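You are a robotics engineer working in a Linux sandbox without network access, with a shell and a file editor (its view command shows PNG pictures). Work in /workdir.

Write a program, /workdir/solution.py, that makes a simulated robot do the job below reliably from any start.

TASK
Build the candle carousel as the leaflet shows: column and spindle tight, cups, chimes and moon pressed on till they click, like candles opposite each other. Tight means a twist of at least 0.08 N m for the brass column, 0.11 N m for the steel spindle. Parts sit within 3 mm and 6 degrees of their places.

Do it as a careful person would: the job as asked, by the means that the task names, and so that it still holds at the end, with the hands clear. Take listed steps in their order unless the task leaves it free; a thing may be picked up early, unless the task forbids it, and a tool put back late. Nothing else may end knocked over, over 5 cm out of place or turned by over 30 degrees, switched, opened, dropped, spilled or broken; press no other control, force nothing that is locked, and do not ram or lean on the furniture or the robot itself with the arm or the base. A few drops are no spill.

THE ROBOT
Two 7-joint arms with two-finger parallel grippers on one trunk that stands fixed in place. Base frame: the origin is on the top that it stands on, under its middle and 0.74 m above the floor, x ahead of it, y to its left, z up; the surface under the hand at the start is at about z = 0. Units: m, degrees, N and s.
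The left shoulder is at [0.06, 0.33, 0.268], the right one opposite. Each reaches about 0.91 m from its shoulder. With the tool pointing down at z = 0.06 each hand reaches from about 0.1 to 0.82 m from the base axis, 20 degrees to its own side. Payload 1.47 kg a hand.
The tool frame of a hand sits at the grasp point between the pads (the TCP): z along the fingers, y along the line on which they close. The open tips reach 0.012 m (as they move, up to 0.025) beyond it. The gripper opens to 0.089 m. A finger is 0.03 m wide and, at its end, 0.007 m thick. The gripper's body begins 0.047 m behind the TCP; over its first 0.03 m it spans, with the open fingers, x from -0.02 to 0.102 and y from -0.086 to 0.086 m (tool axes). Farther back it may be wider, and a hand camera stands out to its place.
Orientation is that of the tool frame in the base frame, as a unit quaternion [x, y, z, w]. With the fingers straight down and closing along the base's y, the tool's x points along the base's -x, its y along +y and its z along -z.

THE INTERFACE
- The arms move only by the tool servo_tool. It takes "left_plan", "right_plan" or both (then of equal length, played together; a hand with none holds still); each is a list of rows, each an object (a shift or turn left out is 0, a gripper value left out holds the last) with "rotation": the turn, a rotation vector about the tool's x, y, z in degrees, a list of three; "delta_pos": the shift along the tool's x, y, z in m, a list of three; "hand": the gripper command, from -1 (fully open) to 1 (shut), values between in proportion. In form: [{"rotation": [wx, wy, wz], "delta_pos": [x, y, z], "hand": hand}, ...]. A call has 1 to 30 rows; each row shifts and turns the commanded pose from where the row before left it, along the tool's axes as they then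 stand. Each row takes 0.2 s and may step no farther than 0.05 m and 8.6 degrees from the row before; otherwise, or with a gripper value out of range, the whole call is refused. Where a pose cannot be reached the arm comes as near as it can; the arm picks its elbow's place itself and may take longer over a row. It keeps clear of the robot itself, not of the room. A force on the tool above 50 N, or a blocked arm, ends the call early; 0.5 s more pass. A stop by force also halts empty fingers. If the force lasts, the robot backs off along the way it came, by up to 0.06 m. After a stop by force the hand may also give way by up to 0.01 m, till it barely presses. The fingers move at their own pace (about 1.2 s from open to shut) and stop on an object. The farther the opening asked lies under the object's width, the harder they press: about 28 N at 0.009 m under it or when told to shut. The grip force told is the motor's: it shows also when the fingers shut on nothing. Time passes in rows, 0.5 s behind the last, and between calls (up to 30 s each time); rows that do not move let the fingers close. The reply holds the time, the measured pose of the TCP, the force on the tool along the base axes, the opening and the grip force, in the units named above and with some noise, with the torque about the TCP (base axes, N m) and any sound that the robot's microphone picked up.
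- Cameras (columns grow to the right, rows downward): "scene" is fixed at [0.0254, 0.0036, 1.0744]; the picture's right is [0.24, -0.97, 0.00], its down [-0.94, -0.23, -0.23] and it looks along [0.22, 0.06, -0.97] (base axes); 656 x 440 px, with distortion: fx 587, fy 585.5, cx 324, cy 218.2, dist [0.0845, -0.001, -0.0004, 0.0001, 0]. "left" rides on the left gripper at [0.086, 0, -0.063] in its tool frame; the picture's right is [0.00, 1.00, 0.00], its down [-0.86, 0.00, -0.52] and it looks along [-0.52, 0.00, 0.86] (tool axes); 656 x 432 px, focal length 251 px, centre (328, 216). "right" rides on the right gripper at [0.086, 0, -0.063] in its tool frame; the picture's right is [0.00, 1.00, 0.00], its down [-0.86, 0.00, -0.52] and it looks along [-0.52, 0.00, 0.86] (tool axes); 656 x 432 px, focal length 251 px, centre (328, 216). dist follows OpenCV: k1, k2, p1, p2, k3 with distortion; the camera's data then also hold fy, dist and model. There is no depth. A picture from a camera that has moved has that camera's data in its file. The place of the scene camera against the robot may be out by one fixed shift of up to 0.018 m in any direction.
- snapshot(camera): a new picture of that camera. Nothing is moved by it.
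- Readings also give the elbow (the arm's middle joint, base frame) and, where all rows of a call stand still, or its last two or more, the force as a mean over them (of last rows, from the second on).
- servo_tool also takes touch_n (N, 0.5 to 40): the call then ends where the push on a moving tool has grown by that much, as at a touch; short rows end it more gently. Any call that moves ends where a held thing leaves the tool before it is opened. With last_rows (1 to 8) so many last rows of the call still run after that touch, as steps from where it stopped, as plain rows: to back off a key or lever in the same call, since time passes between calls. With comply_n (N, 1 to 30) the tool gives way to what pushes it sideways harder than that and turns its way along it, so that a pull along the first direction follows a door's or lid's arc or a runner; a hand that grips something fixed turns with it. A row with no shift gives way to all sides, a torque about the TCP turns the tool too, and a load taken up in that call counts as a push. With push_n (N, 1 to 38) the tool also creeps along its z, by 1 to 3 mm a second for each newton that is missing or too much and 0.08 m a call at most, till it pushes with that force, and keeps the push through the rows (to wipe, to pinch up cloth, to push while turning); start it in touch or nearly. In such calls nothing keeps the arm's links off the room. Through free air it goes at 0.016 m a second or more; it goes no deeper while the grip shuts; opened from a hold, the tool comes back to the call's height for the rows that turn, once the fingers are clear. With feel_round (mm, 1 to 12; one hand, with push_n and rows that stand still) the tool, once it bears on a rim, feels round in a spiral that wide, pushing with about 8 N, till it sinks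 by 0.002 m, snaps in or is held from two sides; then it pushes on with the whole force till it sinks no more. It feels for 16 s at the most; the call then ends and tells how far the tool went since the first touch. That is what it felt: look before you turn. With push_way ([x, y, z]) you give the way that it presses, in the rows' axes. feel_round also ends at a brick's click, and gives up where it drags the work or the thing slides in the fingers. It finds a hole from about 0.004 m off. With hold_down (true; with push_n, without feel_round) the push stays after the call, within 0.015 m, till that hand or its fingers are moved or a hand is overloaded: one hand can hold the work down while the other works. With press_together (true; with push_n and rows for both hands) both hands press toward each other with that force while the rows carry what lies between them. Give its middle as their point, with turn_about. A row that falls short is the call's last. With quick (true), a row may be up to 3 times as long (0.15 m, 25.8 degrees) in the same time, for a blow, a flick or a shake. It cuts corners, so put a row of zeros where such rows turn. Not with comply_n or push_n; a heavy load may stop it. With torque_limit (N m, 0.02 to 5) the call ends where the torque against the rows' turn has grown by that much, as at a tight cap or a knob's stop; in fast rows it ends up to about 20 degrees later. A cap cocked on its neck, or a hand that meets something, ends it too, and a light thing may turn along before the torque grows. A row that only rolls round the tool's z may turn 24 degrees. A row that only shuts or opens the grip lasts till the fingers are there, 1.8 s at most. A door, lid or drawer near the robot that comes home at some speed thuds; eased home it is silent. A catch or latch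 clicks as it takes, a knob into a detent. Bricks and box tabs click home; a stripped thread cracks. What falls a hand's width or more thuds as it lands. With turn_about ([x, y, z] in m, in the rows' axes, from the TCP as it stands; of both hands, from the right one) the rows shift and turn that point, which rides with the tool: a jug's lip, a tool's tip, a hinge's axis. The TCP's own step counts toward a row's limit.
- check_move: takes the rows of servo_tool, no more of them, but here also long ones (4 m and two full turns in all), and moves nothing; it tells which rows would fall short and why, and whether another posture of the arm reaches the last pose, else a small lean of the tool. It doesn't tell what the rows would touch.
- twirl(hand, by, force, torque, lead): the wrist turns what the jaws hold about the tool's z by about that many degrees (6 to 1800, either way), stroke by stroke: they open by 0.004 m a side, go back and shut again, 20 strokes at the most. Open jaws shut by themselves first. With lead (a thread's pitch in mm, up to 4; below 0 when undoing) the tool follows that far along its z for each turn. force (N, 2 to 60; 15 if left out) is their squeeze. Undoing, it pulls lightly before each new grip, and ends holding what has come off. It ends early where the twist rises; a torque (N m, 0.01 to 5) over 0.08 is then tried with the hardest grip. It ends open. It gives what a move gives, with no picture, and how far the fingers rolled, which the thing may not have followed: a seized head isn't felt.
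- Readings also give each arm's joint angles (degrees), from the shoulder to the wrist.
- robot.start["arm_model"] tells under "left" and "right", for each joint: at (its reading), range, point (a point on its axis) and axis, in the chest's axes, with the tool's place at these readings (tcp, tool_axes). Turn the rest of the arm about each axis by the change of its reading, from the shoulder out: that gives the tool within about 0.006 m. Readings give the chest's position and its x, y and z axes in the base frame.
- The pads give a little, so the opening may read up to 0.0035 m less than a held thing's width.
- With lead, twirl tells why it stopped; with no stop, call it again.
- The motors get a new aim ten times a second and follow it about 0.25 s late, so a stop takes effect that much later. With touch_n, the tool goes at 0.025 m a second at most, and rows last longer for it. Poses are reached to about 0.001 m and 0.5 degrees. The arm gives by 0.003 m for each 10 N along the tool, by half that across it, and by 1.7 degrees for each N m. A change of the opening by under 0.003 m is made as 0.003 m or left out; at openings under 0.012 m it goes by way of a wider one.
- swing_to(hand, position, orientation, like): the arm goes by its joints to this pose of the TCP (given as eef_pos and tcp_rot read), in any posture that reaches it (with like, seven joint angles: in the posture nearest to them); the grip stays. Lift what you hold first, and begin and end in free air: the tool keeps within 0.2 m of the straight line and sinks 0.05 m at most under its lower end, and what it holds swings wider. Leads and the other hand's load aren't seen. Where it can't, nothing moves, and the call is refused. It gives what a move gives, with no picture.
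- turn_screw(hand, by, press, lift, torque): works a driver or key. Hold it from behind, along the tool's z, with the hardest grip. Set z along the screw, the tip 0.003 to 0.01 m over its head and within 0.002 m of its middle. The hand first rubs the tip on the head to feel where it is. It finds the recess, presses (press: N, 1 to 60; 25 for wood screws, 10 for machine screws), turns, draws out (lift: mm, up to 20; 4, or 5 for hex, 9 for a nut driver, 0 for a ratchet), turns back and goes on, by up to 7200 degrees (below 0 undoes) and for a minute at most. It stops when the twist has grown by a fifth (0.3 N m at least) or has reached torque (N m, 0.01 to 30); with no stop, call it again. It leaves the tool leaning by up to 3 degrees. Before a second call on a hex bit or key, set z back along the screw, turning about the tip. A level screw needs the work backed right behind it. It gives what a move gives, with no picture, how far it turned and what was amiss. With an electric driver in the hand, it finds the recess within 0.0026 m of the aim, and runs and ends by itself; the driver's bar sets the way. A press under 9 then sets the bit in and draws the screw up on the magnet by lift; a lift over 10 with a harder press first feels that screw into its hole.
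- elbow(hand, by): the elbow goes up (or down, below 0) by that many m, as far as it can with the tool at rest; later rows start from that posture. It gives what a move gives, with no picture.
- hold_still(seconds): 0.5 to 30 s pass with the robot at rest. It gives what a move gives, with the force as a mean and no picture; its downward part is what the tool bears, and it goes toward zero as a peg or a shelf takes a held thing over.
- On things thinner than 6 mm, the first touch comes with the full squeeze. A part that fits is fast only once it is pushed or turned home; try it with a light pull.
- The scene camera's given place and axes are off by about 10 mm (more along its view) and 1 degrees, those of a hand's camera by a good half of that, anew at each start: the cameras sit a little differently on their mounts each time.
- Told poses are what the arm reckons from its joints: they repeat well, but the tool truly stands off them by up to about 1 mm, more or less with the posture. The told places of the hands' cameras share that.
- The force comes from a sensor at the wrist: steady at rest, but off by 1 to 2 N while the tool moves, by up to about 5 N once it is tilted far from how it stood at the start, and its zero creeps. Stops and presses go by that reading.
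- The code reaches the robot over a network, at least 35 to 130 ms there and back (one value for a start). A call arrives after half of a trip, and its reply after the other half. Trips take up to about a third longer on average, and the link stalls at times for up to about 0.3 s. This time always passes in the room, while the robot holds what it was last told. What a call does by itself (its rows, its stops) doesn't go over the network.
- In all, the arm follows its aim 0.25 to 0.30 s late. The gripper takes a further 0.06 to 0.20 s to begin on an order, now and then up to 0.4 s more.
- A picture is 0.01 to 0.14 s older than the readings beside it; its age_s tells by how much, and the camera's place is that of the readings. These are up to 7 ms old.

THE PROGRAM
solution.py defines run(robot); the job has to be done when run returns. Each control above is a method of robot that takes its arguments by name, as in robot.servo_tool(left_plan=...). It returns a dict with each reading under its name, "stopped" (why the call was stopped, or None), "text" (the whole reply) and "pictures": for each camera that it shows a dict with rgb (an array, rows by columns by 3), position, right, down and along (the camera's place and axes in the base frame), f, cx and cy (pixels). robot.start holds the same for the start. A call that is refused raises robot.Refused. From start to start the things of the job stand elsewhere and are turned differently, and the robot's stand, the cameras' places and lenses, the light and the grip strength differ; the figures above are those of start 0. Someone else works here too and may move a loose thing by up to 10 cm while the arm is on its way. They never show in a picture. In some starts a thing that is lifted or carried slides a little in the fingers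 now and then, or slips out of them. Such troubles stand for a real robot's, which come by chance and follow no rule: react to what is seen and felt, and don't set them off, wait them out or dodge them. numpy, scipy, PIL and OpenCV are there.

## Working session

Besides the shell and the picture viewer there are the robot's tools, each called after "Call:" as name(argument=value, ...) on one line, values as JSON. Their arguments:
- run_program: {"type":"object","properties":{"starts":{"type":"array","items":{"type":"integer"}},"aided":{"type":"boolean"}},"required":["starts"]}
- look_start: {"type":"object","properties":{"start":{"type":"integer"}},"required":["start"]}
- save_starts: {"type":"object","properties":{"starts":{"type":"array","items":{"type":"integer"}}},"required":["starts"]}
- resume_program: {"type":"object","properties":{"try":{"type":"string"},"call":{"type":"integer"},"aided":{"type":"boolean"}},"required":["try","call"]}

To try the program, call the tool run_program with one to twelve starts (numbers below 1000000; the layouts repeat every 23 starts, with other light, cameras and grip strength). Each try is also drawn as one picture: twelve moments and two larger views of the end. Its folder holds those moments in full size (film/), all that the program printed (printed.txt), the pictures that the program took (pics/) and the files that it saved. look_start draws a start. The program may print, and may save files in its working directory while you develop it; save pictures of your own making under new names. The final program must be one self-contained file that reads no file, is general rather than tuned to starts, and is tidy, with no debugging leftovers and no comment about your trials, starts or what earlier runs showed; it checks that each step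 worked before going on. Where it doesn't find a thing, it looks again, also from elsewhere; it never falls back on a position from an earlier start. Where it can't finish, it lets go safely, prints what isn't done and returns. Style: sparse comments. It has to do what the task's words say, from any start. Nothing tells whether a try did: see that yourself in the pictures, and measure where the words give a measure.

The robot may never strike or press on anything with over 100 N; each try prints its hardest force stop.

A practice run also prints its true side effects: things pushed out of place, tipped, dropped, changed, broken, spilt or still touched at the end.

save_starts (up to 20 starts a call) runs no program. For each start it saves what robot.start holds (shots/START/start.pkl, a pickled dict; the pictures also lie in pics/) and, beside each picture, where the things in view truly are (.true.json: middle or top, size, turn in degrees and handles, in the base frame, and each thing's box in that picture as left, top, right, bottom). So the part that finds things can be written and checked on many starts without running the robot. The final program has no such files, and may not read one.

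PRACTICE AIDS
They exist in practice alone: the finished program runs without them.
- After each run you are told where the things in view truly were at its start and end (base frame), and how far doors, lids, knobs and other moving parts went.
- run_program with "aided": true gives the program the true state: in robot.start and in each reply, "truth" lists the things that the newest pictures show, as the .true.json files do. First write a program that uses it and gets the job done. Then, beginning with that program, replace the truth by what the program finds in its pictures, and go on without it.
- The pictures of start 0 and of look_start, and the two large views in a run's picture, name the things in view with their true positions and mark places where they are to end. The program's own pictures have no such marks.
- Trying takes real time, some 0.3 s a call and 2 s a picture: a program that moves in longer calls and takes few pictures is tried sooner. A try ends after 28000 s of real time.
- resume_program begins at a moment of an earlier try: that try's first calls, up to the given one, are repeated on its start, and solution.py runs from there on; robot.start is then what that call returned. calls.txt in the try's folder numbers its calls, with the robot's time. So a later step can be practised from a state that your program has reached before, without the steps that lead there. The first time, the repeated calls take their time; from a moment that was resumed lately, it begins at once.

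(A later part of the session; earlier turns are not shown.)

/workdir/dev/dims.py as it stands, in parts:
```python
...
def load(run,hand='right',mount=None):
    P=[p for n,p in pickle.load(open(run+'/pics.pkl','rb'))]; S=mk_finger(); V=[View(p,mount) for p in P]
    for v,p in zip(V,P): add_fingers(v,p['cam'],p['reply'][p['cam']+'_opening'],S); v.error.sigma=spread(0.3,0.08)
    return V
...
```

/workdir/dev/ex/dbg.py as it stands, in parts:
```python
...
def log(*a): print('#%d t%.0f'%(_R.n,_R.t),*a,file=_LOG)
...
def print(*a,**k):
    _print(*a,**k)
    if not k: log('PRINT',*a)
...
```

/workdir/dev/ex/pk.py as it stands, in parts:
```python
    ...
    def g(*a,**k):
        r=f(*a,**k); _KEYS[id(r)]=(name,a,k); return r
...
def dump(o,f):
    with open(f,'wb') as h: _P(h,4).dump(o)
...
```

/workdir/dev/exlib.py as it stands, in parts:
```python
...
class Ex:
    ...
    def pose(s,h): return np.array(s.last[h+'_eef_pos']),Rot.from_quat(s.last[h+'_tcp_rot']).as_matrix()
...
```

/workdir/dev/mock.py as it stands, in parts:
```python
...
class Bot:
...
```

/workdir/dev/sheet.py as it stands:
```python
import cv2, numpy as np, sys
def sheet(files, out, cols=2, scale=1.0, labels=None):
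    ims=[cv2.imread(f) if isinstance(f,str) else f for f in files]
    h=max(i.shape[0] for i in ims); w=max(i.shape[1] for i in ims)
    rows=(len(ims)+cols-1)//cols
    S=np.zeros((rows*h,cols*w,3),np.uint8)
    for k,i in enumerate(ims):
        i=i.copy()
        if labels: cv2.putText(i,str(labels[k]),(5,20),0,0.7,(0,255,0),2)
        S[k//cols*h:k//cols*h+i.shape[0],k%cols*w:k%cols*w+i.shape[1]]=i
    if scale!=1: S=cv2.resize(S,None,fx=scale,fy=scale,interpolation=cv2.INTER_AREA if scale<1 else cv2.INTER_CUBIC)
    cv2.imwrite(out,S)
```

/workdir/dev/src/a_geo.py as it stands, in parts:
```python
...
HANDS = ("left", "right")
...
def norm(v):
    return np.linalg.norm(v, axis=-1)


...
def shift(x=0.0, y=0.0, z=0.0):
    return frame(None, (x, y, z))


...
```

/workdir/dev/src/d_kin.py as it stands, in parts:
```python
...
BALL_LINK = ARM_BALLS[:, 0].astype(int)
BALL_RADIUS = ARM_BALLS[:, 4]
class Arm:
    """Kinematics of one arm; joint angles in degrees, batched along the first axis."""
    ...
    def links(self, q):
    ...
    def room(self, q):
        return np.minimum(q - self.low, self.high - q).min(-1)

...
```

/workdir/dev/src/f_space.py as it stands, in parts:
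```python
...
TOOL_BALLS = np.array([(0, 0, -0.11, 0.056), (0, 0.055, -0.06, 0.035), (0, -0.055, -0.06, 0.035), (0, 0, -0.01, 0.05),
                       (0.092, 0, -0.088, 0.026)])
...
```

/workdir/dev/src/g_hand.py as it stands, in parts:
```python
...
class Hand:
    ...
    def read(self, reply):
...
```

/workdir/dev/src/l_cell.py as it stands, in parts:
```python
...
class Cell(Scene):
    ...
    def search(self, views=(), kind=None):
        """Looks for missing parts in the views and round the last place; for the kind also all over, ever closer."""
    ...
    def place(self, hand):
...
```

```bash
cd /workdir && cat > dev/t_carry.py <<'E'
import re,glob,numpy as np,collections
rows=[]
for f in sorted(glob.glob('runs/03*/log.txt')):
    held={}; ctx=''
    for l in open(f):
        m=re.search(r'> (pick|hand_over|bring|set_down|place) (left|right)( \w+)?',l)
        if m:
            ctx=m.group(1)
            if ctx=='pick': kind=m.group(3); held={}
            if ctx in('hand_over','bring','set_down'): held={m.group(2)[0]:kind}
        if '> insert' in l or '> sits' in l or 'slipped' in l or '> search' in l or '> fetch' in l: held={}
        m=re.search(r'swing (.) \[([^\]]*)\].* o ([\d.]+) q \[([^\]]*)\]',l)
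        if m and m.group(1) in held:
            p=np.array(m.group(2).split(),float)
            rows.append((f[5:-8],l.split()[0],ctx,held[m.group(1)],m.group(1),*p))
print(len(rows))
out=[r for r in rows if r[5]<160 or abs(r[6])>470 or r[7]>380 or r[5]>560]
print(len(out))
for r in out: print(*r)
E
python3 dev/t_carry.py | cut -c1-100 | head -120
```

```text
1758
185
030_start0 #695 bring  purple l 517.7 361.0 462.3
030_start0 #696 bring  purple l 538.9 213.0 510.0
030_start0 #697 bring  purple l 495.0 65.7 496.4
030_start0 #698 bring  purple l 410.7 -27.3 430.9
030_start0 #843 hand_over  vane r 46.1 -187.5 275.0
030_start0 #844 hand_over  vane r 142.6 -170.9 335.4
030_start0 #845 hand_over  vane r 237.6 -223.5 398.8
030_start0 #846 hand_over  vane r 275.3 -449.9 519.8
030_start0 #1021 hand_over  vane r 563.2 -10.8 339.1
030_start0 #1022 hand_over  vane r 519.2 -360.9 420.4
030_start0 #1023 hand_over  vane r 519.7 -361.5 489.9
030_start0 #1076 hand_over  moon r 199.3 -680.0 300.4
030_start1 #596 bring  purple l 560.7 287.8 435.4
030_start1 #597 bring  purple l 574.1 159.0 482.0
030_start13 #846 bring  hub r 492.4 -474.1 194.1
030_start14 #1088 hand_over  moon r 520.6 -359.4 419.3
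030_start14 #1102 set_down  moon r 520.0 -358.9 419.8
030_start17 #941 bring  vane l 572.7 -108.7 432.4
030_start17 #942 bring  vane l 632.4 9.6 488.8
030_start17 #943 bring  vane l 641.7 142.9 495.1
030_start17 #978 hand_over  moon r 344.0 -559.9 225.6
030_start18 #1048 hand_over  moon r 199.9 -679.7 299.1
030_start19 #976 hand_over  moon r 199.5 -679.9 300.2
030_start20 #1443 bring  purple l 196.5 58.3 494.9
030_start20 #1619 bring  vane r 363.0 -541.9 115.6
030_start20 #1650 hand_over  vane r 82.0 -555.9 210.3
030_start20 #1651 hand_over  vane r 235.8 -799.9 262.0
030_start20 #1652 hand_over  vane r 253.4 -853.1 278.5
030_start20 #1653 hand_over  vane r 261.5 -839.4 251.0
030_start20 #1654 hand_over  vane r 348.9 -590.3 163.4
030_start20 #1769 hand_over  moon r 312.7 -656.0 253.7
030_start21 #185 bring  bar r 131.6 -135.7 156.1
030_start21 #949 bring  purple l 315.9 533.9 426.8
030_start21 #950 bring  purple l 455.4 406.3 591.3
030_start21 #951 bring  purple l 487.0 278.7 623.7
030_start21 #952 bring  purple l 483.6 145.7 605.8
030_start21 #1175 hand_over  vane r 25.8 -168.0 116.5
030_start21 #1176 hand_over  vane r 519.7 -361.1 420.0
030_start21 #1197 bring  vane l 541.8 -142.5 384.4
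030_start21 #1198 bring  vane l 569.7 -79.7 383.3
030_start21 #1346 hand_over  moon r 199.2 -680.3 299.9
030_start3 #882 hand_over  vane r 201.8 -678.7 299.8
030_start3 #1037 hand_over  vane r 199.9 -680.0 300.8
030_start4 #156 bring  bar r 132.9 -92.6 167.1
030_start4 #157 bring  bar r 156.8 58.0 216.7
030_start4 #615 bring  purple l 440.0 443.5 381.7
030_start4 #616 bring  purple l 518.3 347.0 468.8
030_start4 #617 bring  purple l 533.8 197.4 517.6
030_start4 #618 bring  purple l 398.0 -40.5 432.9
030_start4 #883 hand_over  vane r 520.2 -359.4 419.7
030_start5 #179 hand_over  bar r 540.0 -110.9 429.0
030_start5 #180 hand_over  bar r 565.3 -87.0 500.1
030_start5 #181 hand_over  bar r 520.4 -360.0 420.5
030_start5 #959 hand_over  vane r 94.5 -487.8 115.8
030_start5 #1010 hand_over  moon r 199.0 -679.9 300.8
031_start1 #624 bring  purple l 535.3 179.7 444.8
031_start1 #625 bring  purple l 570.2 164.5 490.2
031_start1 #1059 hand_over  moon r 199.3 -680.3 301.6
031_start20 #894 bring  vane r 369.9 -538.7 114.7
031_start20 #933 hand_over  vane r 433.4 -636.2 343.0
031_start20 #934 hand_over  vane r 560.7 -595.0 382.9
031_start20 #935 hand_over  vane r 595.5 -556.5 361.7
031_start20 #936 hand_over  vane r 612.8 -494.6 314.7
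031_start20 #958 bring  vane l 397.9 -1.2 511.3
031_start22 #815 hand_over  vane r 507.5 -555.5 243.6
031_start22 #816 hand_over  vane r 449.9 -659.7 278.1
031_start22 #817 hand_over  vane r 200.5 -679.7 300.7
031_start22 #961 hand_over  moon r 201.5 -679.6 299.4
031_start25 #77 bring  column l 571.1 182.0 275.4
031_start25 #636 bring  purple l 495.2 13.3 398.9
031_start25 #637 bring  purple l 518.1 -2.7 427.9
031_start25 #638 bring  purple l 535.9 -12.6 443.5
031_start25 #936 hand_over  vane r 200.2 -680.5 300.9
031_start25 #993 hand_over  vane r 159.7 -700.8 183.8
031_start25 #994 hand_over  vane r 208.4 -739.0 242.6
031_start25 #995 hand_over  vane r 255.1 -731.8 289.0
031_start25 #1014 bring  vane l 573.7 -108.3 432.5
031_start25 #1015 bring  vane l 634.0 12.3 488.8
031_start25 #1016 bring  vane l 642.1 143.4 496.0
031_start25 #1053 hand_over  moon r 520.1 -330.0 439.8
031_start29 #645 bring  purple l 518.7 174.7 442.7
031_start29 #646 bring  purple l 541.1 148.0 491.2
031_start30 #631 bring  purple l 527.7 377.0 459.5
031_start30 #632 bring  purple l 557.0 238.2 505.9
031_start30 #633 bring  purple l 452.0 3.8 427.0
031_start30 #946 hand_over  moon r 200.5 -680.3 299.6
031_start31 #931 hand_over  vane r -22.1 -530.7 146.7
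031_start31 #932 hand_over  vane r 383.0 -729.0 289.0
031_start31 #933 hand_over  vane r 410.5 -769.2 279.7
031_start31 #934 hand_over  vane r 432.1 -783.2 263.2
031_start31 #935 hand_over  vane r 469.0 -706.3 198.8
031_start31 #936 hand_over  vane r 490.3 -492.1 159.3
031_start32 #923 hand_over  moon r 200.2 -679.8 301.1
031_start33 #931 hand_over  vane r 286.1 -566.6 282.0
031_start33 #932 hand_over  vane r 520.1 -326.3 440.2
031_start33 #981 hand_over  moon r 198.5 -680.5 299.9
031_start38 #992 hand_over  vane r 519.3 -330.9 440.9
031_start38 #1040 hand_over  moon r 200.5 -679.7 300.3
031_start39 #406 bring  cup l 565.7 193.2 343.2
031_start39 #407 bring  cup l 561.7 139.4 358.8
031_start39 #609 bring  purple l 541.1 421.4 480.5
031_start39 #610 bring  purple l 557.9 410.2 557.2
031_start39 #611 bring  purple l 359.0 155.9 429.7
031_start39 #779 hand_over  vane r 49.0 -160.7 118.4
031_start39 #996 hand_over  moon r 200.5 -679.1 299.1
031_start44 #155 bring  bar r 128.5 -137.7 156.5
031_start44 #664 bring  purple l 361.0 555.4 336.8
031_start44 #665 bring  purple l 441.8 537.9 452.6
031_start44 #666 bring  purple l 493.9 458.6 559.4
031_start44 #667 bring  purple l 527.1 371.4 553.6
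031_start44 #668 bring  purple l 537.1 283.2 529.6
031_start44 #669 bring  purple l 492.4 143.5 437.6
031_start44 #885 hand_over  vane r 23.1 -169.1 117.0
031_start44 #904 bring  vane l 567.4 41.0 330.3
031_start44 #905 bring  vane l 573.0 154.8 347.0
031_start44 #1048 hand_over  vane r 199.7 -679.6 301.5
031_start44 #1102 hand_over  moon r 199.7 -679.7 301.4
032_start23 #452 bring  cup l 508.4 296.3 437.4
```

```bash
cd /workdir && grep -h ' swing ' runs/03[12]*/log.txt runs/034*/log.txt | grep -o 'off [0-9]*' | awk '{b=($2<3)?"0-2":($2<6)?"3-5":($2<10)?"6-9":($2<20)?"10-19":"20+"; c[b]++} END{for(k in c) print k,c[k]}'; grep ' swing ' runs/03[124]*/log.txt | grep 'off \([2-9][0-9]\|1[0-9][0-9]\)' | grep -v 'left the tool' | cut -c1-200 | head -40; grep -h 'REFUSED' runs/03[124]*/log.txt | wc -l; grep 'blocked\|force on' runs/03*/log.txt | cut -c1-300 | head -20
```

```text
3-5 1008
20+ 21
6-9 221
0-2 5783
10-19 96
runs/031_start20/log.txt:#69 t150   . swing l [426.   53.9 191.9] F [0.2 0.  0.3] Mz -0.01 o 28.1 q [ 61   0 -24 123   1  57 -92] off 24
runs/031_start20/log.txt:#445 t743   . swing l [463.5 128.6 164.4] F [-0.1 -0.6  0.7] Mz -0.02 o 28.8 q [  8   1  18 127   0  52 -58] off 41
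runs/031_start29/log.txt:#1265 t2178   . swing r [ -98.  -170.4  386.6] F [ 0.2 -0.2  0.3] Mz 0.03 o 0.0 q [  81  -56   53  122   -6  106 -111] off 32
runs/031_start29/log.txt:#1268 t2184   . swing r [ -26.9 -228.8  505.5] F [-0.4 -0.1  0.2] Mz -0.01 o 0.0 q [122 -40  30 108 -27 132 -98] off 34
runs/031_start31/log.txt:#917 t1424   . swing r [ 520.7 -329.6  439.9] F [ 0.3 -0.3 -0.5] Mz 0.01 o 0.0 q [-19   1  20  81   0  98 150] off 20
runs/031_start31/log.txt:#920 t1429   . swing r [ 139.  -963.4  381. ] F [ 0.5 -0.7  0.4] Mz -0.07 o 14.1 q [-58   2 -27 114 -77  13 150] off 29
runs/031_start33/log.txt:#999 t1581   . swing l [305.2 -76.8 252.9] F [-0.5 -0.7  0. ] Mz 0.00 o 4.2 q [ 39   2  21 110  -1  70  64] off 21
runs/032_start26/log.txt:#415 t694   . swing l [380.8  -2.5 230.1] F [-0.5 -0.1  0.2] Mz 0.00 o 19.6 q [ 24  -2  21 118   1  63 -35] off 22
runs/032_start36/log.txt:#44 t109   . swing l [220.1 395.4 493.2] F [ 1.4 -0.1  0.3] Mz 0.23 o 88.9 q [ 30 -27  14 144 -68 148  45] off 33 !! head pan, tilt: [-23.8, 54.1]
runs/032_start36/log.txt:#59 t127   . swing l [375.1 134.  142. ] F [-0.4  0.   0.1] Mz -0.02 o 88.9 q [ 23  -1   1 132  15  64  36] off 27 !! head pan, tilt: [-23.8, 54.1]
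runs/032_start36/log.txt:#63 t131   . swing l [375.1 133.8 142. ] F [-0.1  0.  -0.1] Mz -0.02 o 88.9 q [ 23  -1   1 132  15  64  36] off 27 !! head pan, tilt: [-23.8, 54.1]
runs/032_start40/log.txt:#482 t839   . swing l [217.7 257.4 542.1] F [ 0.8 -0.1 -0.5] Mz -0.03 o 27.3 q [-113  -59    1  110   57  165   33] off 30
runs/032_start40/log.txt:#967 t1587   . swing r [ 519.9 -329.7  439.8] F [ 1.2 -0.1  0. ] Mz -0.01 o 14.0 q [-24   1  25  81   0  98 150] off 25
runs/032_start54/log.txt:#734 t1188   . swing r [ 394.1 -280.7  117.2] F [ 0.8  0.  -0.2] Mz 0.07 o 20.7 q [-34   2  22 139  36  68  36] off 22
runs/032_start54/log.txt:#939 t1500   . swing r [ 420.7 -228.3  229.2] F [ 0.8  0.6 -1. ] Mz 0.09 o 1.5 q [-39  -1  19 139  64  90  91] off 25
runs/034_start51/log.txt:#612 t972   . swing r [ 435.2 -180.3  635. ] F [ 0.5 -0.3  2.3] Mz 0.10 o 20.8 q [  75  -49  -44  106 -156  -26  -74] off 235
runs/034_start51/log.txt:#662 t1042   . swing l [501.3 273.9 150.3] F [ 0.1  0.3 -0.4] Mz -0.01 o 20.8 q [  20    1  -13  129    0   50 -161] off 21
268
```

```bash
cd /workdir && grep '^#6\(0[5-9]\|1[0-9]\) ' runs/034_start51/log.txt | cut -c1-220; echo; grep '^#4[2-6] ' runs/032_start36/log.txt | cut -c1-220; echo; grep '^#4\(79\|8[0-6]\) ' runs/032_start40/log.txt | cut -c1-220; echo;  grep '^#126[2-9] ' runs/031_start29/log.txt | cut -c1-220; python3 - <<'E'
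import pickle,numpy as np
s=pickle.load(open('/workdir/shots/0/start.pkl','rb'))
print(np.array(s['arm_model']['right']['range']).T)
E
```

```text
#605 t956   . servo l [396.  265.5 118.8] F [-0.2  0.1 -0.8] Mz -0.01 o 12.8 
#606 t958   . servo l [395.5 266.2 208.2] F [ 0.2  0.2 -0.3] Mz 0.00 o 12.8 
#606 t958 < pick grasp [ 0.  0. 83.] w12.8 fam (0, -1) lean 0 
#606 t958 < fetch left 
#606 t958 > place left
#606 t958 > bring left
#607 t960   . swing l [398.9 -89.9 286.9] F [-0.1 -0.1 -0.8] Mz 0.00 o 12.8 q [51 12  0 92  0 76 46] off 4
#608 t960   . snap left
#608 t960 > check_carousel
#608 t960 < check_carousel True [351.0 -58.1 -0.0] y11.5 t0.0 0.94/0.65 
#609 t963   . servo l [399.3 -89.7 154.2] F [-0.1  0.2 -0.6] Mz 0.00 o 12.8 
#610 t964   . servo l [400.  -89.6 143.9] F [-0.2  0.3 -0.7] Mz 0.00 o 12.8 
#611 t966   . swing r [ 300.1 -320.5  459.6] F [0.1 0.2 0.2] Mz 0.00 o 20.8 q [ -6 -38   4 111   3 107 148] off 0
#612 t972   . swing r [ 435.2 -180.3  635. ] F [ 0.5 -0.3  2.3] Mz 0.10 o 20.8 q [  75  -49  -44  106 -156  -26  -74] off 235
#613 t973   . swing r [ 386.4 -243.4  630. ] F [ 0.2 -0.5  1.9] Mz 0.08 o 20.8 q [  63  -56  -41  110 -153  -35  -75] off 3
#614 t975   . swing r [ 295.5 -213.3  252.8] F [ 0.4 -0.4  1.3] Mz 0.05 o 20.8 q [  12  -40  -16  153 -150  -44  -71] off 1
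#615 t976   . swing r [ 328.4 -173.9  192.3] F [ 0.4 -0.3  0.6] Mz 0.06 o 20.8 q [  25  -28  -24  157 -138  -28  -83] off 3
#616 t976   . snap right
#617 t976   . snap left
#617 t976 > follow_slide left
#617 t976 < follow_slide 2 views slid [0.3 0.1 -0.0 | 0.1 -0.1 0.2] 
#617 t976 > measure left cup
#617 t976 < measure 0.89 slid [-0.5 0.3 -0.7 | 0.1 0.1 0.2] host [398.8 -89.9 13.6] y11.5 t0.1 0.82 
#617 t976 > insert left cup
#618 t978   . servo l [399.6 -89.9 141.7] F [-0.1  0.1 -0.6] Mz 0.01 o 12.8 
#619 t981   . servo l [399.4 -89.8 124.4] F [-0.2  0.4  0.1] Mz 0.00 o 12.8  !! stopped in row 15 (left hand): TOUCH; 
#619 t981 < insert True left [-0.   0.1  0.3] 

#42 t107   . swing l [157.5 340.5 398.2] F [ 0.7 -0.2  0.1] Mz 0.09 o 88.9 q [ -3 -51  31 133 -21 126  28] off 0 !! head pan, tilt: [-23.8, 54.1]
#42 t107 REFUSED swing_to left it found no way there; nothing moved [ -3. -36.  40. 146. -65. 131.  37.] from [ -3. -51.  31. 133. -21. 126.  28.]
#43 t108   . swing l [179.1 390.8 440.3] F [ 1.   0.2 -0.1] Mz 0.18 o 88.9 q [ -4 -43  36 140 -43 129  32] off 0 !! head pan, tilt: [-23.8, 54.1]
#44 t109   . swing l [220.1 395.4 493.2] F [ 1.4 -0.1  0.3] Mz 0.23 o 88.9 q [ 30 -27  14 144 -68 148  45] off 33 !! head pan, tilt: [-23.8, 54.1]
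#45 t112   . swing l [442.  100.7 207.5] F [-0.3 -0.2  0. ] Mz 0.00 o 88.9 q [ 34  -3  -3 124   0  59  91] off 4 !! head pan, tilt: [-23.8, 54.1]
#46 t113   . swing l [441.8  99.9 137.2] F [-0.1  0.  -0.1] Mz 0.00 o 88.9 q [ 33   2  -2 130   0  48  91] off 5 !! head pan, tilt: [-23.8, 54.1]

#479 t830   . snap left
#479 t830 < inspect 2 views m0.73 -> [483.5 180.4 39.0] y109.8 t112.5 m0.60 moved [0.1 0.7 -0.1 | -0.6 -0.4 57.4] TRUE d[ 0.4 -0.2  1.7] y-135.0 t113 
#480 t831   . servo l [484.9 171.8 154.4] F [ 0.3 -0.2 -0.4] Mz 0.04 o 27.6 
#481 t836   . swing l [385.2 184.5 533.7] F [ 0.6  0.  -0.5] Mz 0.01 o 27.3 q [  6 -41   8 114  13  74 -42] off 1
#482 t839   . swing l [217.7 257.4 542.1] F [ 0.8 -0.1 -0.5] Mz -0.03 o 27.3 q [-113  -59    1  110   57  165   33] off 30
#483 t841   . swing l [240.1 330.4 600.4] F [ 0.4  0.  -0.3] Mz 0.01 o 27.3 q [-88 -56  -7 116  68 133 103] off 4
#483 t841 > pick left cup
#484 t847   . swing l [ 83.4 359.2 404.8] F [ 0.3  0.2 -0.1] Mz 0.05 o 27.3 q [-52 -69  12 130  -7 129  35] off 1
#485 t849   . swing l [278.6 353.5 400.3] F [ 0.5  0.2 -0.6] Mz 0.04 o 27.3 q [-64 -44  36 114  10 117  52] off 3
#486 t852   . swing l [437.7 172.9 226. ] F [ 0.7  0.3 -0.3] Mz 0.06 o 27.6 q [ 67   8 -49 109   9  86 117] off 1

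#1262 t2171   . snap right
#1263 t2173   . swing r [ 103.1 -196.1  207. ] F [ 0.  -0.2  0.3] Mz 0.01 o 0.0 q [ 83 -52  -4 159  -5  93  -4] off 3
#1264 t2173   . snap right
#1264 t2173 travel right False cpu 0.6
#1264 t2173 travel right False cpu 0.5
#1264 t2173 travel right False cpu 0.6
#1265 t2178   . swing r [ -98.  -170.4  386.6] F [ 0.2 -0.2  0.3] Mz 0.03 o 0.0 q [  81  -56   53  122   -6  106 -111] off 32
#1266 t2180   . swing r [-117.1 -310.8  246.4] F [-0.3 -0.2  0.5] Mz 0.02 o 0.0 q [147 -29  33 139   0 104 -24] off 3
#1267 t2180   . snap right
#1267 t2180 travel right False cpu 1.0
#1268 t2184   . swing r [ -26.9 -228.8  505.5] F [-0.4 -0.1  0.2] Mz -0.01 o 0.0 q [122 -40  30 108 -27 132 -98] off 34
#1269 t2186   . swing r [ -27.5 -228.8  575.5] F [ 0.  -0.1  0.5] Mz 0.01 o 0.0 q [ 118  -33   32   92  -35  141 -105] off 1
[[-175. -116. -175.   -3. -175.  -95. -175.]
 [ 175.  118.  175.  181.  175.  178.  175.]]
```

```bash
cd /workdir && cat dev/mock.py; cat dev/t_drop.py
```

```text
exec(open('/workdir/dev/lib.py').read())
class Refused(Exception): pass
class Bot:
    Refused=Refused
    def __init__(s,k):
        s.start=pickle.load(open('/workdir/shots/%d/start.pkl'%k,'rb')); s.t=0; s.n=0
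        s.arm={h:Arm(s.start['arm_model'][h],shift(*s.start['chest position'])) for h in HANDS}
        s.q={h:np.array(s.start[h+'_joint angles'],float) for h in HANDS}; s.o={h:WIDE for h in HANDS}; s.aim={h:s.arm[h].pose(s.q[h])[0] for h in HANDS}; s.width=0
    def reply(s):
        r={'stopped':None,'text':''}; s.n+=1
        for h in HANDS:
            T=s.arm[h].pose(s.q[h])[0]
            r.update({h+'_joint angles':s.q[h],h+'_opening':s.o[h],h+'_tcp_rot':Rotation.from_matrix(T[:3,:3]).as_quat(),h+'_eef_pos':T[:3,3],h+'_moment':np.zeros(3),h+'_contact_force':np.zeros(3)})
        return r
    def swing_to(s,hand,position,like,orientation):
        s.t+=0.8+np.abs(s.q[hand]-like).max()/45; s.q[hand]=np.array(like); s.aim[hand]=s.arm[hand].pose(s.q[hand])[0]; return s.reply()
    def snapshot(s,camera): s.t+=0.8; return s.reply()
    def servo_tool(s,left_plan=None,right_plan=None,**k):
        h='left' if left_plan else 'right'; s.t+=0.5
        for row in left_plan or right_plan:
            s.t+=0.2
            if 'hand' in row: s.o[h]=max((1-row['hand'])/2*WIDE,s.width if row['hand']==1 else 0); s.t+=1
            s.aim[h]=s.aim[h]@twist(np.r_[row.get('delta_pos',[0,0,0]),np.radians(row.get('rotation',[0,0,0]))])
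            q,ok=s.arm[h].solve(s.aim[h],s.q[h][None]); s.q[h]=q[0]
            if not ok[0] or s.arm[h].room(q[0])<0: s.bad=getattr(s,'bad',0)+1
        return s.reply()
class V:
    def __init__(s,h): s.e=apply(h.T,h.camera[:3,3]); s.error=Pose(); s.screens=[]
    def eye(s): return s.e
    def likeness(s,*a): return 0.5
def _snap(h): h.cell.call('snapshot',camera=h.name); return V(h)
Hand.snap=_snap
fit=lambda *a,**k:None; Body.carrier=None
rating=lambda *a,**k:(0.8,1)
_close=Hand.close_on
def close_on(h,part,g): h.cell.robot.width=g.width; _close(h,part,g)
Hand.close_on=close_on
VERB=len(sys.argv)>2
class M(Cell):
    def survey(s):
        parts,boards,leaf,wall=pickle.load(open('/workdir/dev/v/det%d.pkl'%s.k,'rb'))
        if VERB or 1:
            n=[len(list(s.scan(h,SURVEY,0.27))) for h in (s.hands['right'],s.hands['left'])]; s.out=['survey%s'%n]
        s.wall=side_wall(wall-0.012); s.leaflet=easel(leaf,213); s.back=back_wall(leaf[0,3]+0.185); s.clutter=[]
        s.boards=[Body(Solid([block((-145, 145), (-120, 120), (0, 18))], 12),T) for T in boards]
        s.parts=[Part(k,T) for k,T in parts]; s.base=s.parts[0]
        if s.k==13: s.parts=[p for p in s.parts if p.T[1,3]>-0.5]
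        for kind in s.missing():
            if kind=='spindle': s.parts.append(Part(kind,moved(s.loose('column')[0].T,(0.065,0,0))))
            elif kind=='vane': s.parts.append(Part(kind,upright((0.018,-0.204,0.003),40)@turn(EX,90)))
            else: s.parts.append(Part(kind,upright((0.407,0.434,0.004) if s.k==16 else (0.465,0.216,0.004))))
    def inspect(s,part):
        views=s.look_round(part.skin(24),0.12+part.shape.radius,2,[part])
        if len(views)<2: s.out.append('views%d'%len(views))
        return part,views
    def look(s,hand,*a,**k):
        v=super().look(hand,*a,**k)
        if v is None and s.base: s.out.append('nolook(%s)'%hand.name[0])
        return v
    def hand_over(s,g):
        super().hand_over(g); s.out.append('HO%s'%(g.other.held.T[:3,3]*100).round().astype(int))
        if VERB: print('   handover',g.other.held.T[:3,3],g.grasp.centre,g.other.grasp.family)
        return g.other
    def insert(s,hand,host,seat,offsets):
        hand.line(host.T@seat@inv(hand.grip)); sp=Space(hand,[hand.held]).tool(hand.T,hand.grasp.loose)
        s.out.append('%s/%s'%(hand.held.kind[:3],hand.name[0])+(str(hand.grasp.family[0]) if hand.held.kind in('vane','bar') else '')+('(%.1f)'%(sp*1000) if sp<0.001 else ''))
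        if VERB: print(hand.held.kind,hand.name,hand.grasp.family,'q',hand.q.round(),'spare %.1f'%(sp*1000),'t %.0f cpu %.0f'%(s.robot.t,time.process_time()))
        return True
    def bites(s,hand,axis):
        hand.zero=np.array([0,0,5.]); return super().bites(hand,axis)
    def screw(s,hand,part,axis):
        hand.roll(hand.free_roll(-1)); a=hand.free_roll(1); s.out.append('roll%.0f'%a); hand.roll(a)
    def drag(s,hand,part,way):
        tool=way.poses[3]; by=way.poses[4][:3,3]-tool[:3,3]; super().drag(hand,part,way); part.T=moved(part.T,by); s.out.append('DRAG(%s %s tilt %.0f)'%(hand.name[0],(by*1000).round(),tilt_of(tool@inv(DOWN))))
    def set_down(s,hand):
        p=hand.held; super().set_down(hand); p.T=moved(p.T,-hovering(p.shape,p.T[None],s.floor)[0]*EZ); s.out.append('DOWN(%s tilt %.0f)'%((p.middle()*100).round(),tilt_of(p.T)))
for k in eval(sys.argv[1]):
    c=M(Bot(k)); c.k=k; t=time.process_time()
    try: c.build()
    except Trouble as e: print('GAVE UP',e)
    print(k,' '.join(c.out),'BAD%d'%c.robot.bad if hasattr(c.robot,'bad') else '','| t %.0f calls %d cpu %.0f'%(c.robot.t,c.robot.n,time.process_time()-t))
exec(open('/workdir/dev/mock.py').read().split("for k in eval(sys.argv[1])")[0].replace("VERB=len(sys.argv)>2","VERB=0"))
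exec(open('/workdir/dev/ex/pk.py').read()); Body.carrier=None
import re
def com(shape): return np.average([p.mean(0) for p in shape.pieces],0,[h.volume for h in shape.hulls])
def settle_(p,c,rng):
    m=com(p.shape); P=p.shape.corners-m; d=-p.T[2,:3].copy(); d0=d.copy(); h=lambda d:(P@d.T).max(0)
    for s in [0.04]*120+[0.01]*30:
        t=unit(d+s*rng.normal(size=(40,3))); i=h(t).argmin()
        if h(t[i:i+1])[0]<h(d[None])[0]: d=t[i]
    w=apply(p.T,m); p.T=shift(*w)@aligning(p.T[:3,:3]@d,-EZ)@shift(*-w)@p.T
    p.T=moved(p.T,-hovering(p.shape,p.T[None],c.floor)[0]*EZ)
def set_down(s,hand):
    p=hand.held; Cell.set_down(s,hand); settle_(p,s,s.rng); s.out.append('DOWN(tilt %.0f)'%tilt_of(p.T))
M.set_down=set_down
def drag(s,hand,part,way):
    tool=way.poses[3]; by=way.poses[4][:3,3]-tool[:3,3]; T=part.T; Cell.drag(s,hand,part,way); part.T=moved(T,by); settle_(part,s,s.rng); s.out.append('DRAG(lean %.0f)'%tilt_of(tool@inv(DOWN)))
M.drag=drag
M.search=lambda s,*a,**k:None
def opn(c,p): return cKDTree(np.vstack([b.skin() for b in (*c.solids(p),*c.room[1:])]+[circle(0.065,0,0.06,y) for y in (-.33,.33)])[:,:2]).query(p.skin()[:,:2])[0]
def case(seed,kinds=None):
    rng=np.random.default_rng(seed); k=rng.choice([0,3,4,5,13,14,17,18,19,21])
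    kind=rng.choice(kinds or ['column','bar','spindle','chime','chime','cup','cup','cup','purple candle','white candle','hub','vane','vane','vane','moon'])
    kind=str(kind); ns=[int(m) for m in re.findall(r'#(\d+) t\d+ > fetch '+kind,open('/workdir/runs/030_start%d/log.txt'%k).read())]
    c,a,_=load('030_start%d/ev/%04d_fetch.pkl'%(k,rng.choice(ns))); c.__class__=M; c.robot=b=Bot(k); c.out=[]; c.rng=rng; c.failures=1
    for n,h in c.hands.items(): b.q[n]=h.q; b.o[n]=h.opening; b.aim[n]=b.arm[n].pose(h.q)[0]; h.aim=None; h.sag=np.eye(4); h.backing=h.ceiling=0
    c.call('snapshot',camera='left')
    for h in c.hands.values(): h.park()
    p=c.loose(kind)[0]; home=p.middle(); c.parts=[q for q in c.parts if q is p or q not in c.loose(kind)]; p.shape=shape_of(kind)
    sp=Space(c.hands['left'],skip=[p])
    for _ in range(300):
        s=rng.random(); at=home+(c.base.middle()-home)*s*1.1+rng.normal(size=3)*0.05
        p.T=moved(frame(Rotation.random(random_state=rng).as_matrix()),at); settle_(p,c,rng)
        f=c.floor(p.skin())
        if f.min()==f.max() and sp.around(p.shape,moved(p.T,0.003*EZ),0)>0.001 and opn(c,p).min()>0.002 or f.min()==0.014 and sp.around(p.shape,moved(p.T,0.003*EZ),0)>0.001: break
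    return c,p,k
if __name__=='__main__' and len(sys.argv)>1:
  print=lambda *a,**k:c.out.append('['+a[0][13:-1].replace('the ','')[:45]+']') if not re.search('drawn|anew',a[0]) else None
  import builtins
  for seed in eval(sys.argv[1]):
    c,p,k=case(seed,eval(sys.argv[2]) if len(sys.argv)>2 else None); t=time.process_time(); T0=p.T; ok=False
    info='%d s%d %s tilt %.0f floor %.0f open %.0f:'%(seed,k,p.kind,tilt_of(p.T),c.floor(p.middle())*1000,opn(c,p).min()*1000)
    for i in range(6):
        try:
            c.recover(); h=c.fetch(p.kind); c.bring(h); ok=True; break
        except Trouble as e: print('Trouble: %s.'%e); c.failures+=1
    builtins.print('ok  ' if ok else 'FAIL',info,' '.join(c.out),'BAD%d'%c.robot.bad if hasattr(c.robot,'bad') else '','cpu %.0f'%(time.process_time()-t),flush=True)
```

```bash
cd /workdir && ls runs/034_start51/ev | grep '^06[01]'; cat > /tmp/r1.py <<'E'
__name__='x'
exec(open('/workdir/dev/t_drop.py').read())
c,a,_=load('034_start51/ev/0606_place.pkl'); c.__class__=M; c.robot=b=Bot(5); c.out=[]
for n,h in c.hands.items(): b.q[n]=h.q; b.o[n]=h.opening; b.aim[n]=b.arm[n].pose(h.q)[0]
sw=Bot.swing_to
def s(self,hand,position,like,orientation):
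    print(hand,np.round(position,3),np.round(like)); return sw(self,hand,position,like,orientation)
Bot.swing_to=s
c.place(a[0])
E
python3 /tmp/r1.py
```

```text
0606_place.pkl
0608_check_carousel.pkl
0617_follow_slide.pkl
0617_insert.pkl
0617_measure.pkl
left [ 0.4  -0.09  0.29] [55. 12. -4. 92.  1. 75. 46.]
right [ 0.3  -0.32  0.46] [ -6. -38.   4. 111.   3. 108. 148.]
right [ 0.43 -0.18  0.64] [ 29. -48. -12. 131.  80.  33.  74.]
right [ 0.29 -0.21  0.25] [ 63. -57. -28. 152. 156. -42.  -0.]
right [ 0.33 -0.17  0.19] [ 67. -42. -35. 154. 154. -24.   2.]
right [ 0.29 -0.21  0.25] [ 63. -57. -28. 152. 156. -42.  -0.]
right [ 0.43 -0.18  0.64] [ 29. -48. -12. 131.  80.  33.  74.]
right [ 0.3  -0.32  0.46] [ -6. -38.   4. 111.   3. 108. 148.]
right [ 0.3  -0.32  0.3 ] [ -4. -49.   4. 144.   3.  85. 148.]
```

```bash
cd /workdir && cat > dev/t_ref.py <<'E'
exec(open('/workdir/dev/lib.py').read())
import re,glob
st=pickle.load(open('/workdir/shots/0/start.pkl','rb'))
arm={h[0]:Arm(st['arm_model'][h],shift(*st['chest position'])) for h in HANDS}
V=lambda s:np.array(s.split(),float)
data=[]
for f in sorted(glob.glob('/workdir/runs/03[124]*/log.txt')):
    last={}
    for l in open(f):
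        if m:=re.search(r'REFUSED swing_to (\w+) (.*?) \[([^\]]*)\] from \[([^\]]*)\]',l):
            data.append((0,m.group(1)[0],V(m.group(4)),V(m.group(3)),f[14:-8]+l.split()[0],m.group(2),0))
        elif m:=re.search(r'swing (.) .* q \[([^\]]*)\] off (\d+)',l):
            h=m.group(1); q=V(m.group(2))
            if h in last and '!! stopped' not in l and 'left the tool' not in l: data.append((1,h,last[h],q,f[14:-8]+l.split()[0],'',int(m.group(3))))
            last[h]=q
        elif m:=re.search(r'\. servo (.) ',l): last.pop(m.group(1),None)
pickle.dump(data,open('/workdir/dev/v/swings.pkl','wb'))
print(collections.Counter((d[0],d[5]) for d in data))
def feats(h,a,b):
    A=arm[h]; qs=np.linspace(a,b,25); T=A.pose(qs); path=T[:,:3,3]
    d=path[-1]-path[0]; s=np.clip((path-path[0])@d/(d@d+1e-12),0,1); seg=norm(path-path[0]-s[:,None]*d).max()
    sag=min(path[0,2],path[-1,2])-path[:,2].min()
    balls=A.balls(qs); tool=TOOL_BALLS[:,:3]@T[:,:3,:3].transpose(0,2,1)+T[:,None,:3,3]; g=[]
    for far,radii,lastl in ((tool,TOOL_BALLS[:,3],4),(balls[:,26:],BALL_RADIUS[26:],2)):
        near=BALL_LINK<=lastl; g.append(((norm(far[:,:,None]-balls[:,None,near])-BALL_RADIUS[near]).min(2)-radii).min(1))
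    post=(norm(balls[:,BALL_LINK>1,:2]-(-0.04,0))-BALL_RADIUS[BALL_LINK>1]).min()
    return seg,sag,g[0].min(),g[1].min(),g[0][-1],g[1][-1],post,qs[:,3].max(),qs[:,5].max(),np.abs(b-a).max(),A.room(b),path[:,2].max()
F=np.array([feats(*d[1:4]) for d in data]); ok=np.array([d[0] for d in data])==1
np.set_printoptions(precision=3,suppress=True,linewidth=200)
for i,n in enumerate('seg sag toolgap wristgap toolend wristend post j4 j6 dq room zmax'.split()):
    print(n.ljust(9),'ok',np.percentile(F[ok,i],[0,1,5,50,95,99,100]),' ref',np.percentile(F[~ok,i],[0,10,25,50,75,90,100]))
pickle.dump((data,F),open('/workdir/dev/v/swings.pkl','wb'))
E
python3 dev/t_ref.py
```

```text
Counter({(1, ''): 4464, (0, 'it found no way there; nothing moved'): 268})
seg       ok [0.    0.001 0.002 0.025 0.108 0.141 0.265]  ref [0.    0.002 0.009 0.032 0.075 0.123 0.195]
sag       ok [0.    0.    0.    0.    0.005 0.017 0.038]  ref [0.    0.    0.    0.    0.    0.    0.011]
toolgap   ok [0.003 0.017 0.031 0.123 0.215 0.224 0.228]  ref [0.011 0.034 0.073 0.171 0.201 0.211 0.221]
wristgap  ok [0.003 0.023 0.042 0.139 0.234 0.275 0.339]  ref [0.02  0.032 0.078 0.143 0.187 0.232 0.315]
toolend   ok [0.003 0.022 0.037 0.158 0.227 0.229 0.229]  ref [0.027 0.146 0.201 0.216 0.221 0.226 0.229]
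wristend  ok [0.003 0.029 0.055 0.175 0.273 0.311 0.339]  ref [0.02  0.044 0.14  0.181 0.232 0.268 0.322]
post      ok [0.059 0.08  0.105 0.215 0.227 0.242 0.34 ]  ref [0.109 0.155 0.185 0.218 0.222 0.229 0.251]
j4        ok [ 57. 108. 125. 151. 170. 175. 177.]  ref [ 64.  127.  136.  145.5 155.  170.  177. ]
j6        ok [-67. -48.  -3.  85. 106. 126. 165.]  ref [-34.  -5.   2.  17.  68.  81. 131.]
dq        ok [  0.  10.  14.  78. 252. 291. 312.]  ref [  4.    16.7   35.    57.5   80.25 116.9  292.  ]
room      ok [ 4.    7.   11.   28.   68.85 80.   91.  ]  ref [ 4. 15. 30. 42. 52. 64. 88.]
zmax      ok [0.105 0.115 0.127 0.298 0.446 0.559 0.804]  ref [0.131 0.236 0.261 0.292 0.35  0.488 0.561]
```

```bash
cd /workdir && cat > /tmp/r2.py <<'E'
exec(open('/workdir/dev/lib.py').read())
data,F=pickle.load(open('/workdir/dev/v/swings.pkl','rb'))
st=pickle.load(open('/workdir/shots/0/start.pkl','rb'))
arm={h[0]:Arm(st['arm_model'][h],shift(*st['chest position'])) for h in HANDS}
ok=np.array([d[0] for d in data])==1; B=np.array([d[3] for d in data]); off=np.array([d[6] for d in data])
def elbow(d): return arm[d[1]].balls(d[3])[0,16]
def sv(d):
    A=arm[d[1]]; L=A.links(d[3][None]); T=L[:,7]@A.tool
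    w=(L[:,:7,:3,:3]@A.axes[:,:,None])[...,0]; p=(L[:,:7,:3,:3]@A.points[:,:,None])[...,0]+L[:,:7,:3,3]
    J=np.concatenate([np.cross(w,T[:,None,:3,3]-p),0.25*w],2)[0]; return np.linalg.svd(J,compute_uv=False)[-1]
S=np.array([sv(d) for d in data])
print('refusal rate by min singular value')
for lo,hi in zip([0,.005,.01,.02,.03,.04,.06,.08,.1],[.005,.01,.02,.03,.04,.06,.08,.1,1]):
    m=(S>=lo)&(S<hi); print(lo,m.sum(),(~ok[m]).sum())
print('by j6 x |j5|')
for lo in range(-70,170,20):
    print(lo,*['%4d/%-4d'%((~ok[m]).sum(),m.sum()) for a in range(0,180,30) for m in [(B[:,5]>=lo)&(B[:,5]<lo+20)&(abs(B[:,4])>=a)&(abs(B[:,4])<a+30)]])
print('by j6 x j4')
for lo in range(-70,170,20):
    print(lo,*['%4d/%-4d'%((~ok[m]).sum(),m.sum()) for a in range(60,180,15) for m in [(B[:,5]>=lo)&(B[:,5]<lo+20)&(B[:,3]>=a)&(B[:,3]<a+15)]])
for d,s in list(zip(data,S))[::1]:
    if not d[0] and np.random.rand()<0.2: print(d[1],d[2].astype(int),d[3].astype(int),d[4],'%.3f'%s,arm[d[1]].pose(d[3])[0,:3,3].round(2))
E
python3 /tmp/r2.py
```

```text
refusal rate by min singular value
0 10 4
0.005 42 14
0.01 94 33
0.02 107 44
0.03 65 10
0.04 355 49
0.06 319 11
0.08 625 36
0.1 3115 67
by j6 x |j5|
-70    0/0       0/1       0/2       0/12      2/49      0/76  
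-50   13/23      0/2       0/4       1/13      6/60      1/51  
-30    0/5       0/0       7/16      6/63      1/21      1/11  
-10    2/5       1/12     78/181     8/32      0/2       0/3   
10    1/15     10/51     21/192     1/33      0/22      0/1   
30    9/230     2/79      0/67      0/16      0/11      0/3   
50   58/676     4/333     2/97      0/31      0/0       0/0   
70   15/1228   11/308     2/103     0/7       0/0       0/0   
90    0/348     4/106     0/20      0/0       0/0       0/0   
110    0/54      0/19      0/5       0/0       0/0       0/0   
130    0/8       0/1       1/3       0/0       0/0       0/0   
150    0/0       0/1       0/0       0/0       0/0       0/0   
by j6 x j4
-70    0/0       0/4       0/0       0/0       0/7       2/36      0/81      0/12  
-50    0/0       0/0       0/1       0/2       0/7       3/22      5/89     13/32  
-30    0/0       0/0       1/2       0/1       0/13     11/48      3/41      0/11  
-10    0/0       0/0       0/1       2/6      27/62     49/99      9/58      2/9   
10    0/0       0/0       0/0       6/14     13/41      8/92      5/127     1/40  
30    0/0       0/0       0/0       0/14      1/72      9/140     1/125     0/55  
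50    0/0       0/1       4/10     20/68     12/265    14/335     6/345     8/113 
70    0/2       0/3       3/37      6/137     5/190     8/781     2/383     4/113 
90    0/9       0/61      0/49      0/70      0/67      0/75      0/123     0/15  
110    0/4       0/10      0/7       0/10      0/17      0/13      0/3       0/2   
130    0/0       0/0       0/3       0/3       0/1       1/2       0/0       0/0   
150    0/0       0/0       0/0       0/1       0/0       0/0       0/0       0/0   
r [ -78  -12   13  129 -107  -37   92] [-27  -6   8 134 -22   2  46] 031_start20#933 0.023 [ 0.61 -0.49  0.31]
r [-49  -9   7 131 -66 -17  70] [-27  -6   8 134 -22   2  46] 031_start20#934 0.023 [ 0.61 -0.49  0.31]
l [ -21  -22   30  142 -117  -26    7] [  2 -16  20 134 -79   3  -9] 031_start22#388 0.024 [0.53 0.07 0.35]
l [  8 -10   5 138 -60  11  23] [   5  -13   -5  143 -124  -35  -93] 031_start25#77 0.048 [0.41 0.16 0.22]
r [ 45 -25  -4 153  86  -2  94] [ 38 -22   4 150  45  24  60] 031_start25#172 0.068 [ 0.38 -0.02  0.23]
r [ -90  -20   -6  157 -108  -15  137] [-59 -30  -5 152 -72  19 142] 031_start25#993 0.052 [ 0.25 -0.73  0.29]
l [ -68  -35   33  135 -161  -76  127] [ -1 -28  11 131 -82  -2  29] 031_start29#643 0.018 [0.54 0.15 0.49]
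r [ -64   -1   -2  153 -147  -53  152] [  9 -10 -17 145 -69  -8 146] 031_start29#785 0.008 [ 0.56 -0.29  0.24]
l [ -6 -48   5 144   4  85 147] [ 40  10  24 110  -5  60  41] 031_start31#159 0.098 [ 0.3  -0.13  0.2 ]
l [ 18 -19  14 127   0  72  94] [ 40  10  24 110  -5  60  41] 031_start31#160 0.098 [ 0.3  -0.13  0.2 ]
r [-24  -1 -51 139 -76 -39  84] [-28   5 -13 125 -20  28  22] 031_start31#932 0.072 [ 0.47 -0.71  0.2 ]
r [ 50 -25 -10 151  81  -2  -5] [ 34 -17  13 147   5  50  73] 031_start33#181 0.119 [ 0.3  -0.07  0.15]
l [ -15  -23   28  143 -118  -26    1] [ 12 -18  16 137 -79   3 -31] 031_start38#437 0.024 [0.49 0.03 0.34]
l [ 11 -32   8 141   4  71   2] [ 19 -24  10 139   4  64 -70] 031_start39#170 0.127 [0.37 0.15 0.23]
l [ 65 -34 -51 147 150 -59 118] [ 58 -20 -30 135  75   2  30] 031_start39#403 0.024 [0.56 0.14 0.36]
l [  40  -40  -31  158  158  -60 -121] [ 37 -30  -9 147  81   2 -89] 031_start39#459 0.022 [0.5  0.17 0.35]
l [ -94  -38   34  148 -158  -67  143] [-22 -31  10 127 -81  15 121] 031_start39#607 0.047 [0.56 0.41 0.56]
l [  1 -38   0 135  81 -15 136] [  6 -35   3 135  62   8 108] 031_start44#666 0.045 [0.54 0.29 0.53]
l [ 23 -32  -7 138  16  75 115] [ 51 -14 -19 131  28  64  82] 031_start44#956 0.114 [0.35 0.04 0.25]
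l [ 40 -40 -20 133 168 -86 153] [ 42 -30 -10 135  84 -11  82] 032_start23#450 0.005 [0.53 0.19 0.47]
l [  37  -42  -26  140  117  -40 -139] [  48  -42  -23  140   75    1 -145] 032_start23#639 0.028 [0.52 0.21 0.49]
l [  54  -62   12  159    7   69 -152] [  37  -81   41  177   26   57 -149] 032_start23#659 0.086 [0.22 0.14 0.19]
l [  44  -75   31  172   17   59 -147] [  37  -81   41  177   26   57 -149] 032_start23#661 0.086 [0.22 0.14 0.19]
l [  44  -75   31  172   17   59 -147] [  27  -91   51  175   42   66 -162] 032_start23#661 0.086 [0.21 0.13 0.19]
l [  38  -81   38  174   25   61 -152] [  37  -81   41  177   26   57 -149] 032_start23#662 0.086 [0.22 0.14 0.19]
l [ 93  -6 -26 130  67   5  10] [103 -19 -32 135  91 -15  19] 032_start23#981 0.007 [ 0.35 -0.1   0.34]
r [ 75 -25 -15 147  95   1  24] [ 44  -4   5 136  28  46  85] 032_start24#173 0.107 [0.3  0.03 0.16]
l [ 38 -33 -28 134 165 -75 152] [ 42 -22 -14 127  83  -2 108] 032_start24#642 0.017 [0.57 0.16 0.48]
l [ 40 -27 -21 131 124 -38 129] [ 42 -22 -14 127  83  -2 108] 032_start24#643 0.017 [0.57 0.16 0.48]
r [ 85 -34  -9 159 159 -53 -59] [ 60   3  -7 127   0  51  42] 032_start26#167 0.115 [0.33 0.03 0.15]
r [ 79 -24  -8 151 119 -27 -33] [ 73 -15  -8 143  80  -1  -8] 032_start26#168 0.017 [0.34 0.09 0.27]
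l [ -44  -28   40  149 -157  -56   39] [  1 -15  20 134 -79   3   2] 032_start26#411 0.024 [0.54 0.08 0.34]
r [  45  -16   14  143  -89   -4 -104] [  71   -6   -7  139  -29   40 -100] 032_start27#157 0.096 [0.29 0.04 0.16]
l [  47  -39  -32  157  158  -59 -120] [ 45 -28  -9 145  81   2 -75] 032_start27#403 0.023 [0.48 0.1  0.35]
r [  89  -38  -33  157  157  -57 -102] [ 45 -18 -17 119  78  21  24] 032_start28#163 0.056 [ 0.56 -0.06  0.51]
l [ 79 -33 -47 149 152 -58 156] [ 52 -23 -19 140  77   2 137] 032_start34#429 0.023 [0.52 0.11 0.35]
l [ -3 -51  31 133 -21 126  28] [ -3 -36  40 146 -65 131  37] 032_start36#42 0.105 [0.22 0.39 0.49]
l [-33 -52  22 138  18  87 114] [ 31  -8  23 116  26  72 -49] 032_start36#396 0.109 [ 0.25 -0.08  0.3 ]
r [-27 -35   1 162 -50  12 -19] [ -18  -18  -33  164 -132  -43 -130] 032_start36#450 0.056 [ 0.3  -0.33  0.15]
l [ 45   3   2 108   2  70 142] [ 62  10  -9 103   2  67 141] 032_start37#311 0.100 [ 0.37 -0.09  0.24]
r [ 29 -10  10 131   1  59 103] [ 46   2   6 127  -1  50  88] 032_start52#223 0.115 [0.34 0.03 0.16]
r [ -65   -2    0  153 -148  -53  154] [ -2 -10  -5 147 -68 -11 152] 032_start52#805 0.006 [ 0.55 -0.28  0.23]
l [ 50  -5  -2 118   3  67  84] [ 61   2  -6 114   2  64  74] 032_start54#164 0.109 [ 0.33 -0.07  0.23]
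r [  4 -39  17 149  10  70 133] [ 10 -34  21 152  13  62 126] 032_start54#203 0.126 [ 0.31 -0.17  0.19]
l [ -8 -21   5 147 -95  -9 -22] [ -12  -23    3  151 -125  -31  -83] 034_start45#80 0.046 [0.4  0.23 0.21]
r [103 -37 -34 152 154 -46 -48] [ 77 -12 -19 132  85  12  -4] 034_start45#160 0.039 [0.37 0.12 0.33]
r [  77  -49  -34  170  144  -49 -145] [ 33 -42   6 166  85  -5 -61] 034_start45#766 0.008 [ 0.42 -0.18  0.27]
r [ 74 -37 -29 159 160 -57  -3] [ 49 -27  -8 152  82  -3  54] 034_start48#139 0.013 [ 0.45 -0.1   0.28]
r [-103  -20    1  155  -96  -24   83] [-74 -18  -2 154 -45  14  25] 034_start48#911 0.048 [ 0.18 -0.75  0.19]
```

```bash
cd /workdir && cat > /tmp/r3.py <<'E'
exec(open('/tmp/r2.py').read().split("print('refusal")[0])
print(sv((0,'r',0,np.array([29,-48,-12,131,80,33,74.]))))
n=0
for f in sorted(__import__('glob').glob('/workdir/runs/03*/log.txt')):
    for l in open(f):
        if m:=__import__('re').search(r'swing (.) \[([^\]]*)\].* q \[([^\]]*)\] off (\d+)',l):
            q=np.array(m.group(3).split(),float); n+=1
            if int(m.group(4))>=7 and abs(q[1])>12 and 'left the tool' not in l: print(f[14:-8],l.split()[0],m.group(1),m.group(2),q.astype(int),'off',m.group(4),'%.3f'%sv((0,m.group(1),0,q)))
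print(n)
E
python3 /tmp/r3.py | cut -c1-130 | tail -70
```

```text
0.07866112985299296
030_start0 #53 r  113.3 -165.3  136.7 [116 -26 -32 155 162 -49  68] off 8 0.082
030_start1 #383 l 245.  277.4 224.  [103 -22 -29 155 138 -78 150] off 7 0.115
030_start1 #1477 r  -76.9 -200.6  107.3 [-150  -32  -55  156  145  -48   17] off 16 0.072
030_start1 #1479 r  -77.3 -200.5  107.4 [-150  -31  -55  156  145  -48   17] off 16 0.071
030_start4 #832 l 382.2   9.5 555.4 [104 -52 -32 125 112 -17  30] off 37 0.034
030_start4 #954 l 498.1 349.1 551.8 [ 18 -45 -11 136 -77  28  36] off 22 0.071
030_start5 #695 r  435.4 -178.2  635.3 [  75  -48  -45  106 -154  -26  -75] off 234 0.090
030_start5 #745 r  386.3 -241.4  629.4 [  37  -39  -42  117 -113  -52 -108] off 43 0.079
031_start1 #404 l 244.5 276.9 224.1 [104 -22 -29 154 138 -78 150] off 7 0.115
031_start22 #373 l 250.8 284.9 224.3 [100 -23 -28 155 137 -78 148] off 7 0.117
031_start22 #753 r  312.8 -204.5  122.  [  66  -30  -30  160  144  -22 -153] off 7 0.050
031_start25 #917 r  474.1 -219.1  220.9 [ 35 -25 -11 162  53  -6   6] off 7 0.024
031_start29 #1265 r  -98.  -170.4  386.6 [  81  -56   53  122   -6  106 -111] off 32 0.127
031_start29 #1268 r  -26.9 -228.8  505.5 [122 -40  30 108 -27 132 -98] off 34 0.136
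031_start32 #370 l 248.1 285.5 223.9 [100 -23 -28 156 137 -78 149] off 7 0.116
031_start38 #422 l 248.4 285.3 223.9 [100 -23 -28 156 137 -78 148] off 7 0.116
032_start24 #431 l 246.8 276.9 223.6 [103 -22 -29 154 138 -78 149] off 7 0.115
032_start26 #397 l 249.3 282.2 223.8 [101 -22 -29 155 138 -78 148] off 7 0.115
032_start34 #416 l 248.1 282.7 224.4 [101 -22 -28 155 137 -78 149] off 7 0.117
032_start36 #44 l 220.1 395.4 493.2 [ 30 -27  14 144 -68 148  45] off 33 0.111
032_start40 #482 l 217.7 257.4 542.1 [-113  -59    1  110   57  165   33] off 30 0.123
034_start45 #390 l 250.6 284.4 224.1 [100 -23 -28 155 137 -78 148] off 7 0.117
034_start47 #413 l 245.2 274.6 224.  [104 -21 -30 154 138 -78 150] off 7 0.114
034_start51 #612 r  435.2 -180.3  635.  [  75  -49  -44  106 -156  -26  -74] off 235 0.092
10801
```

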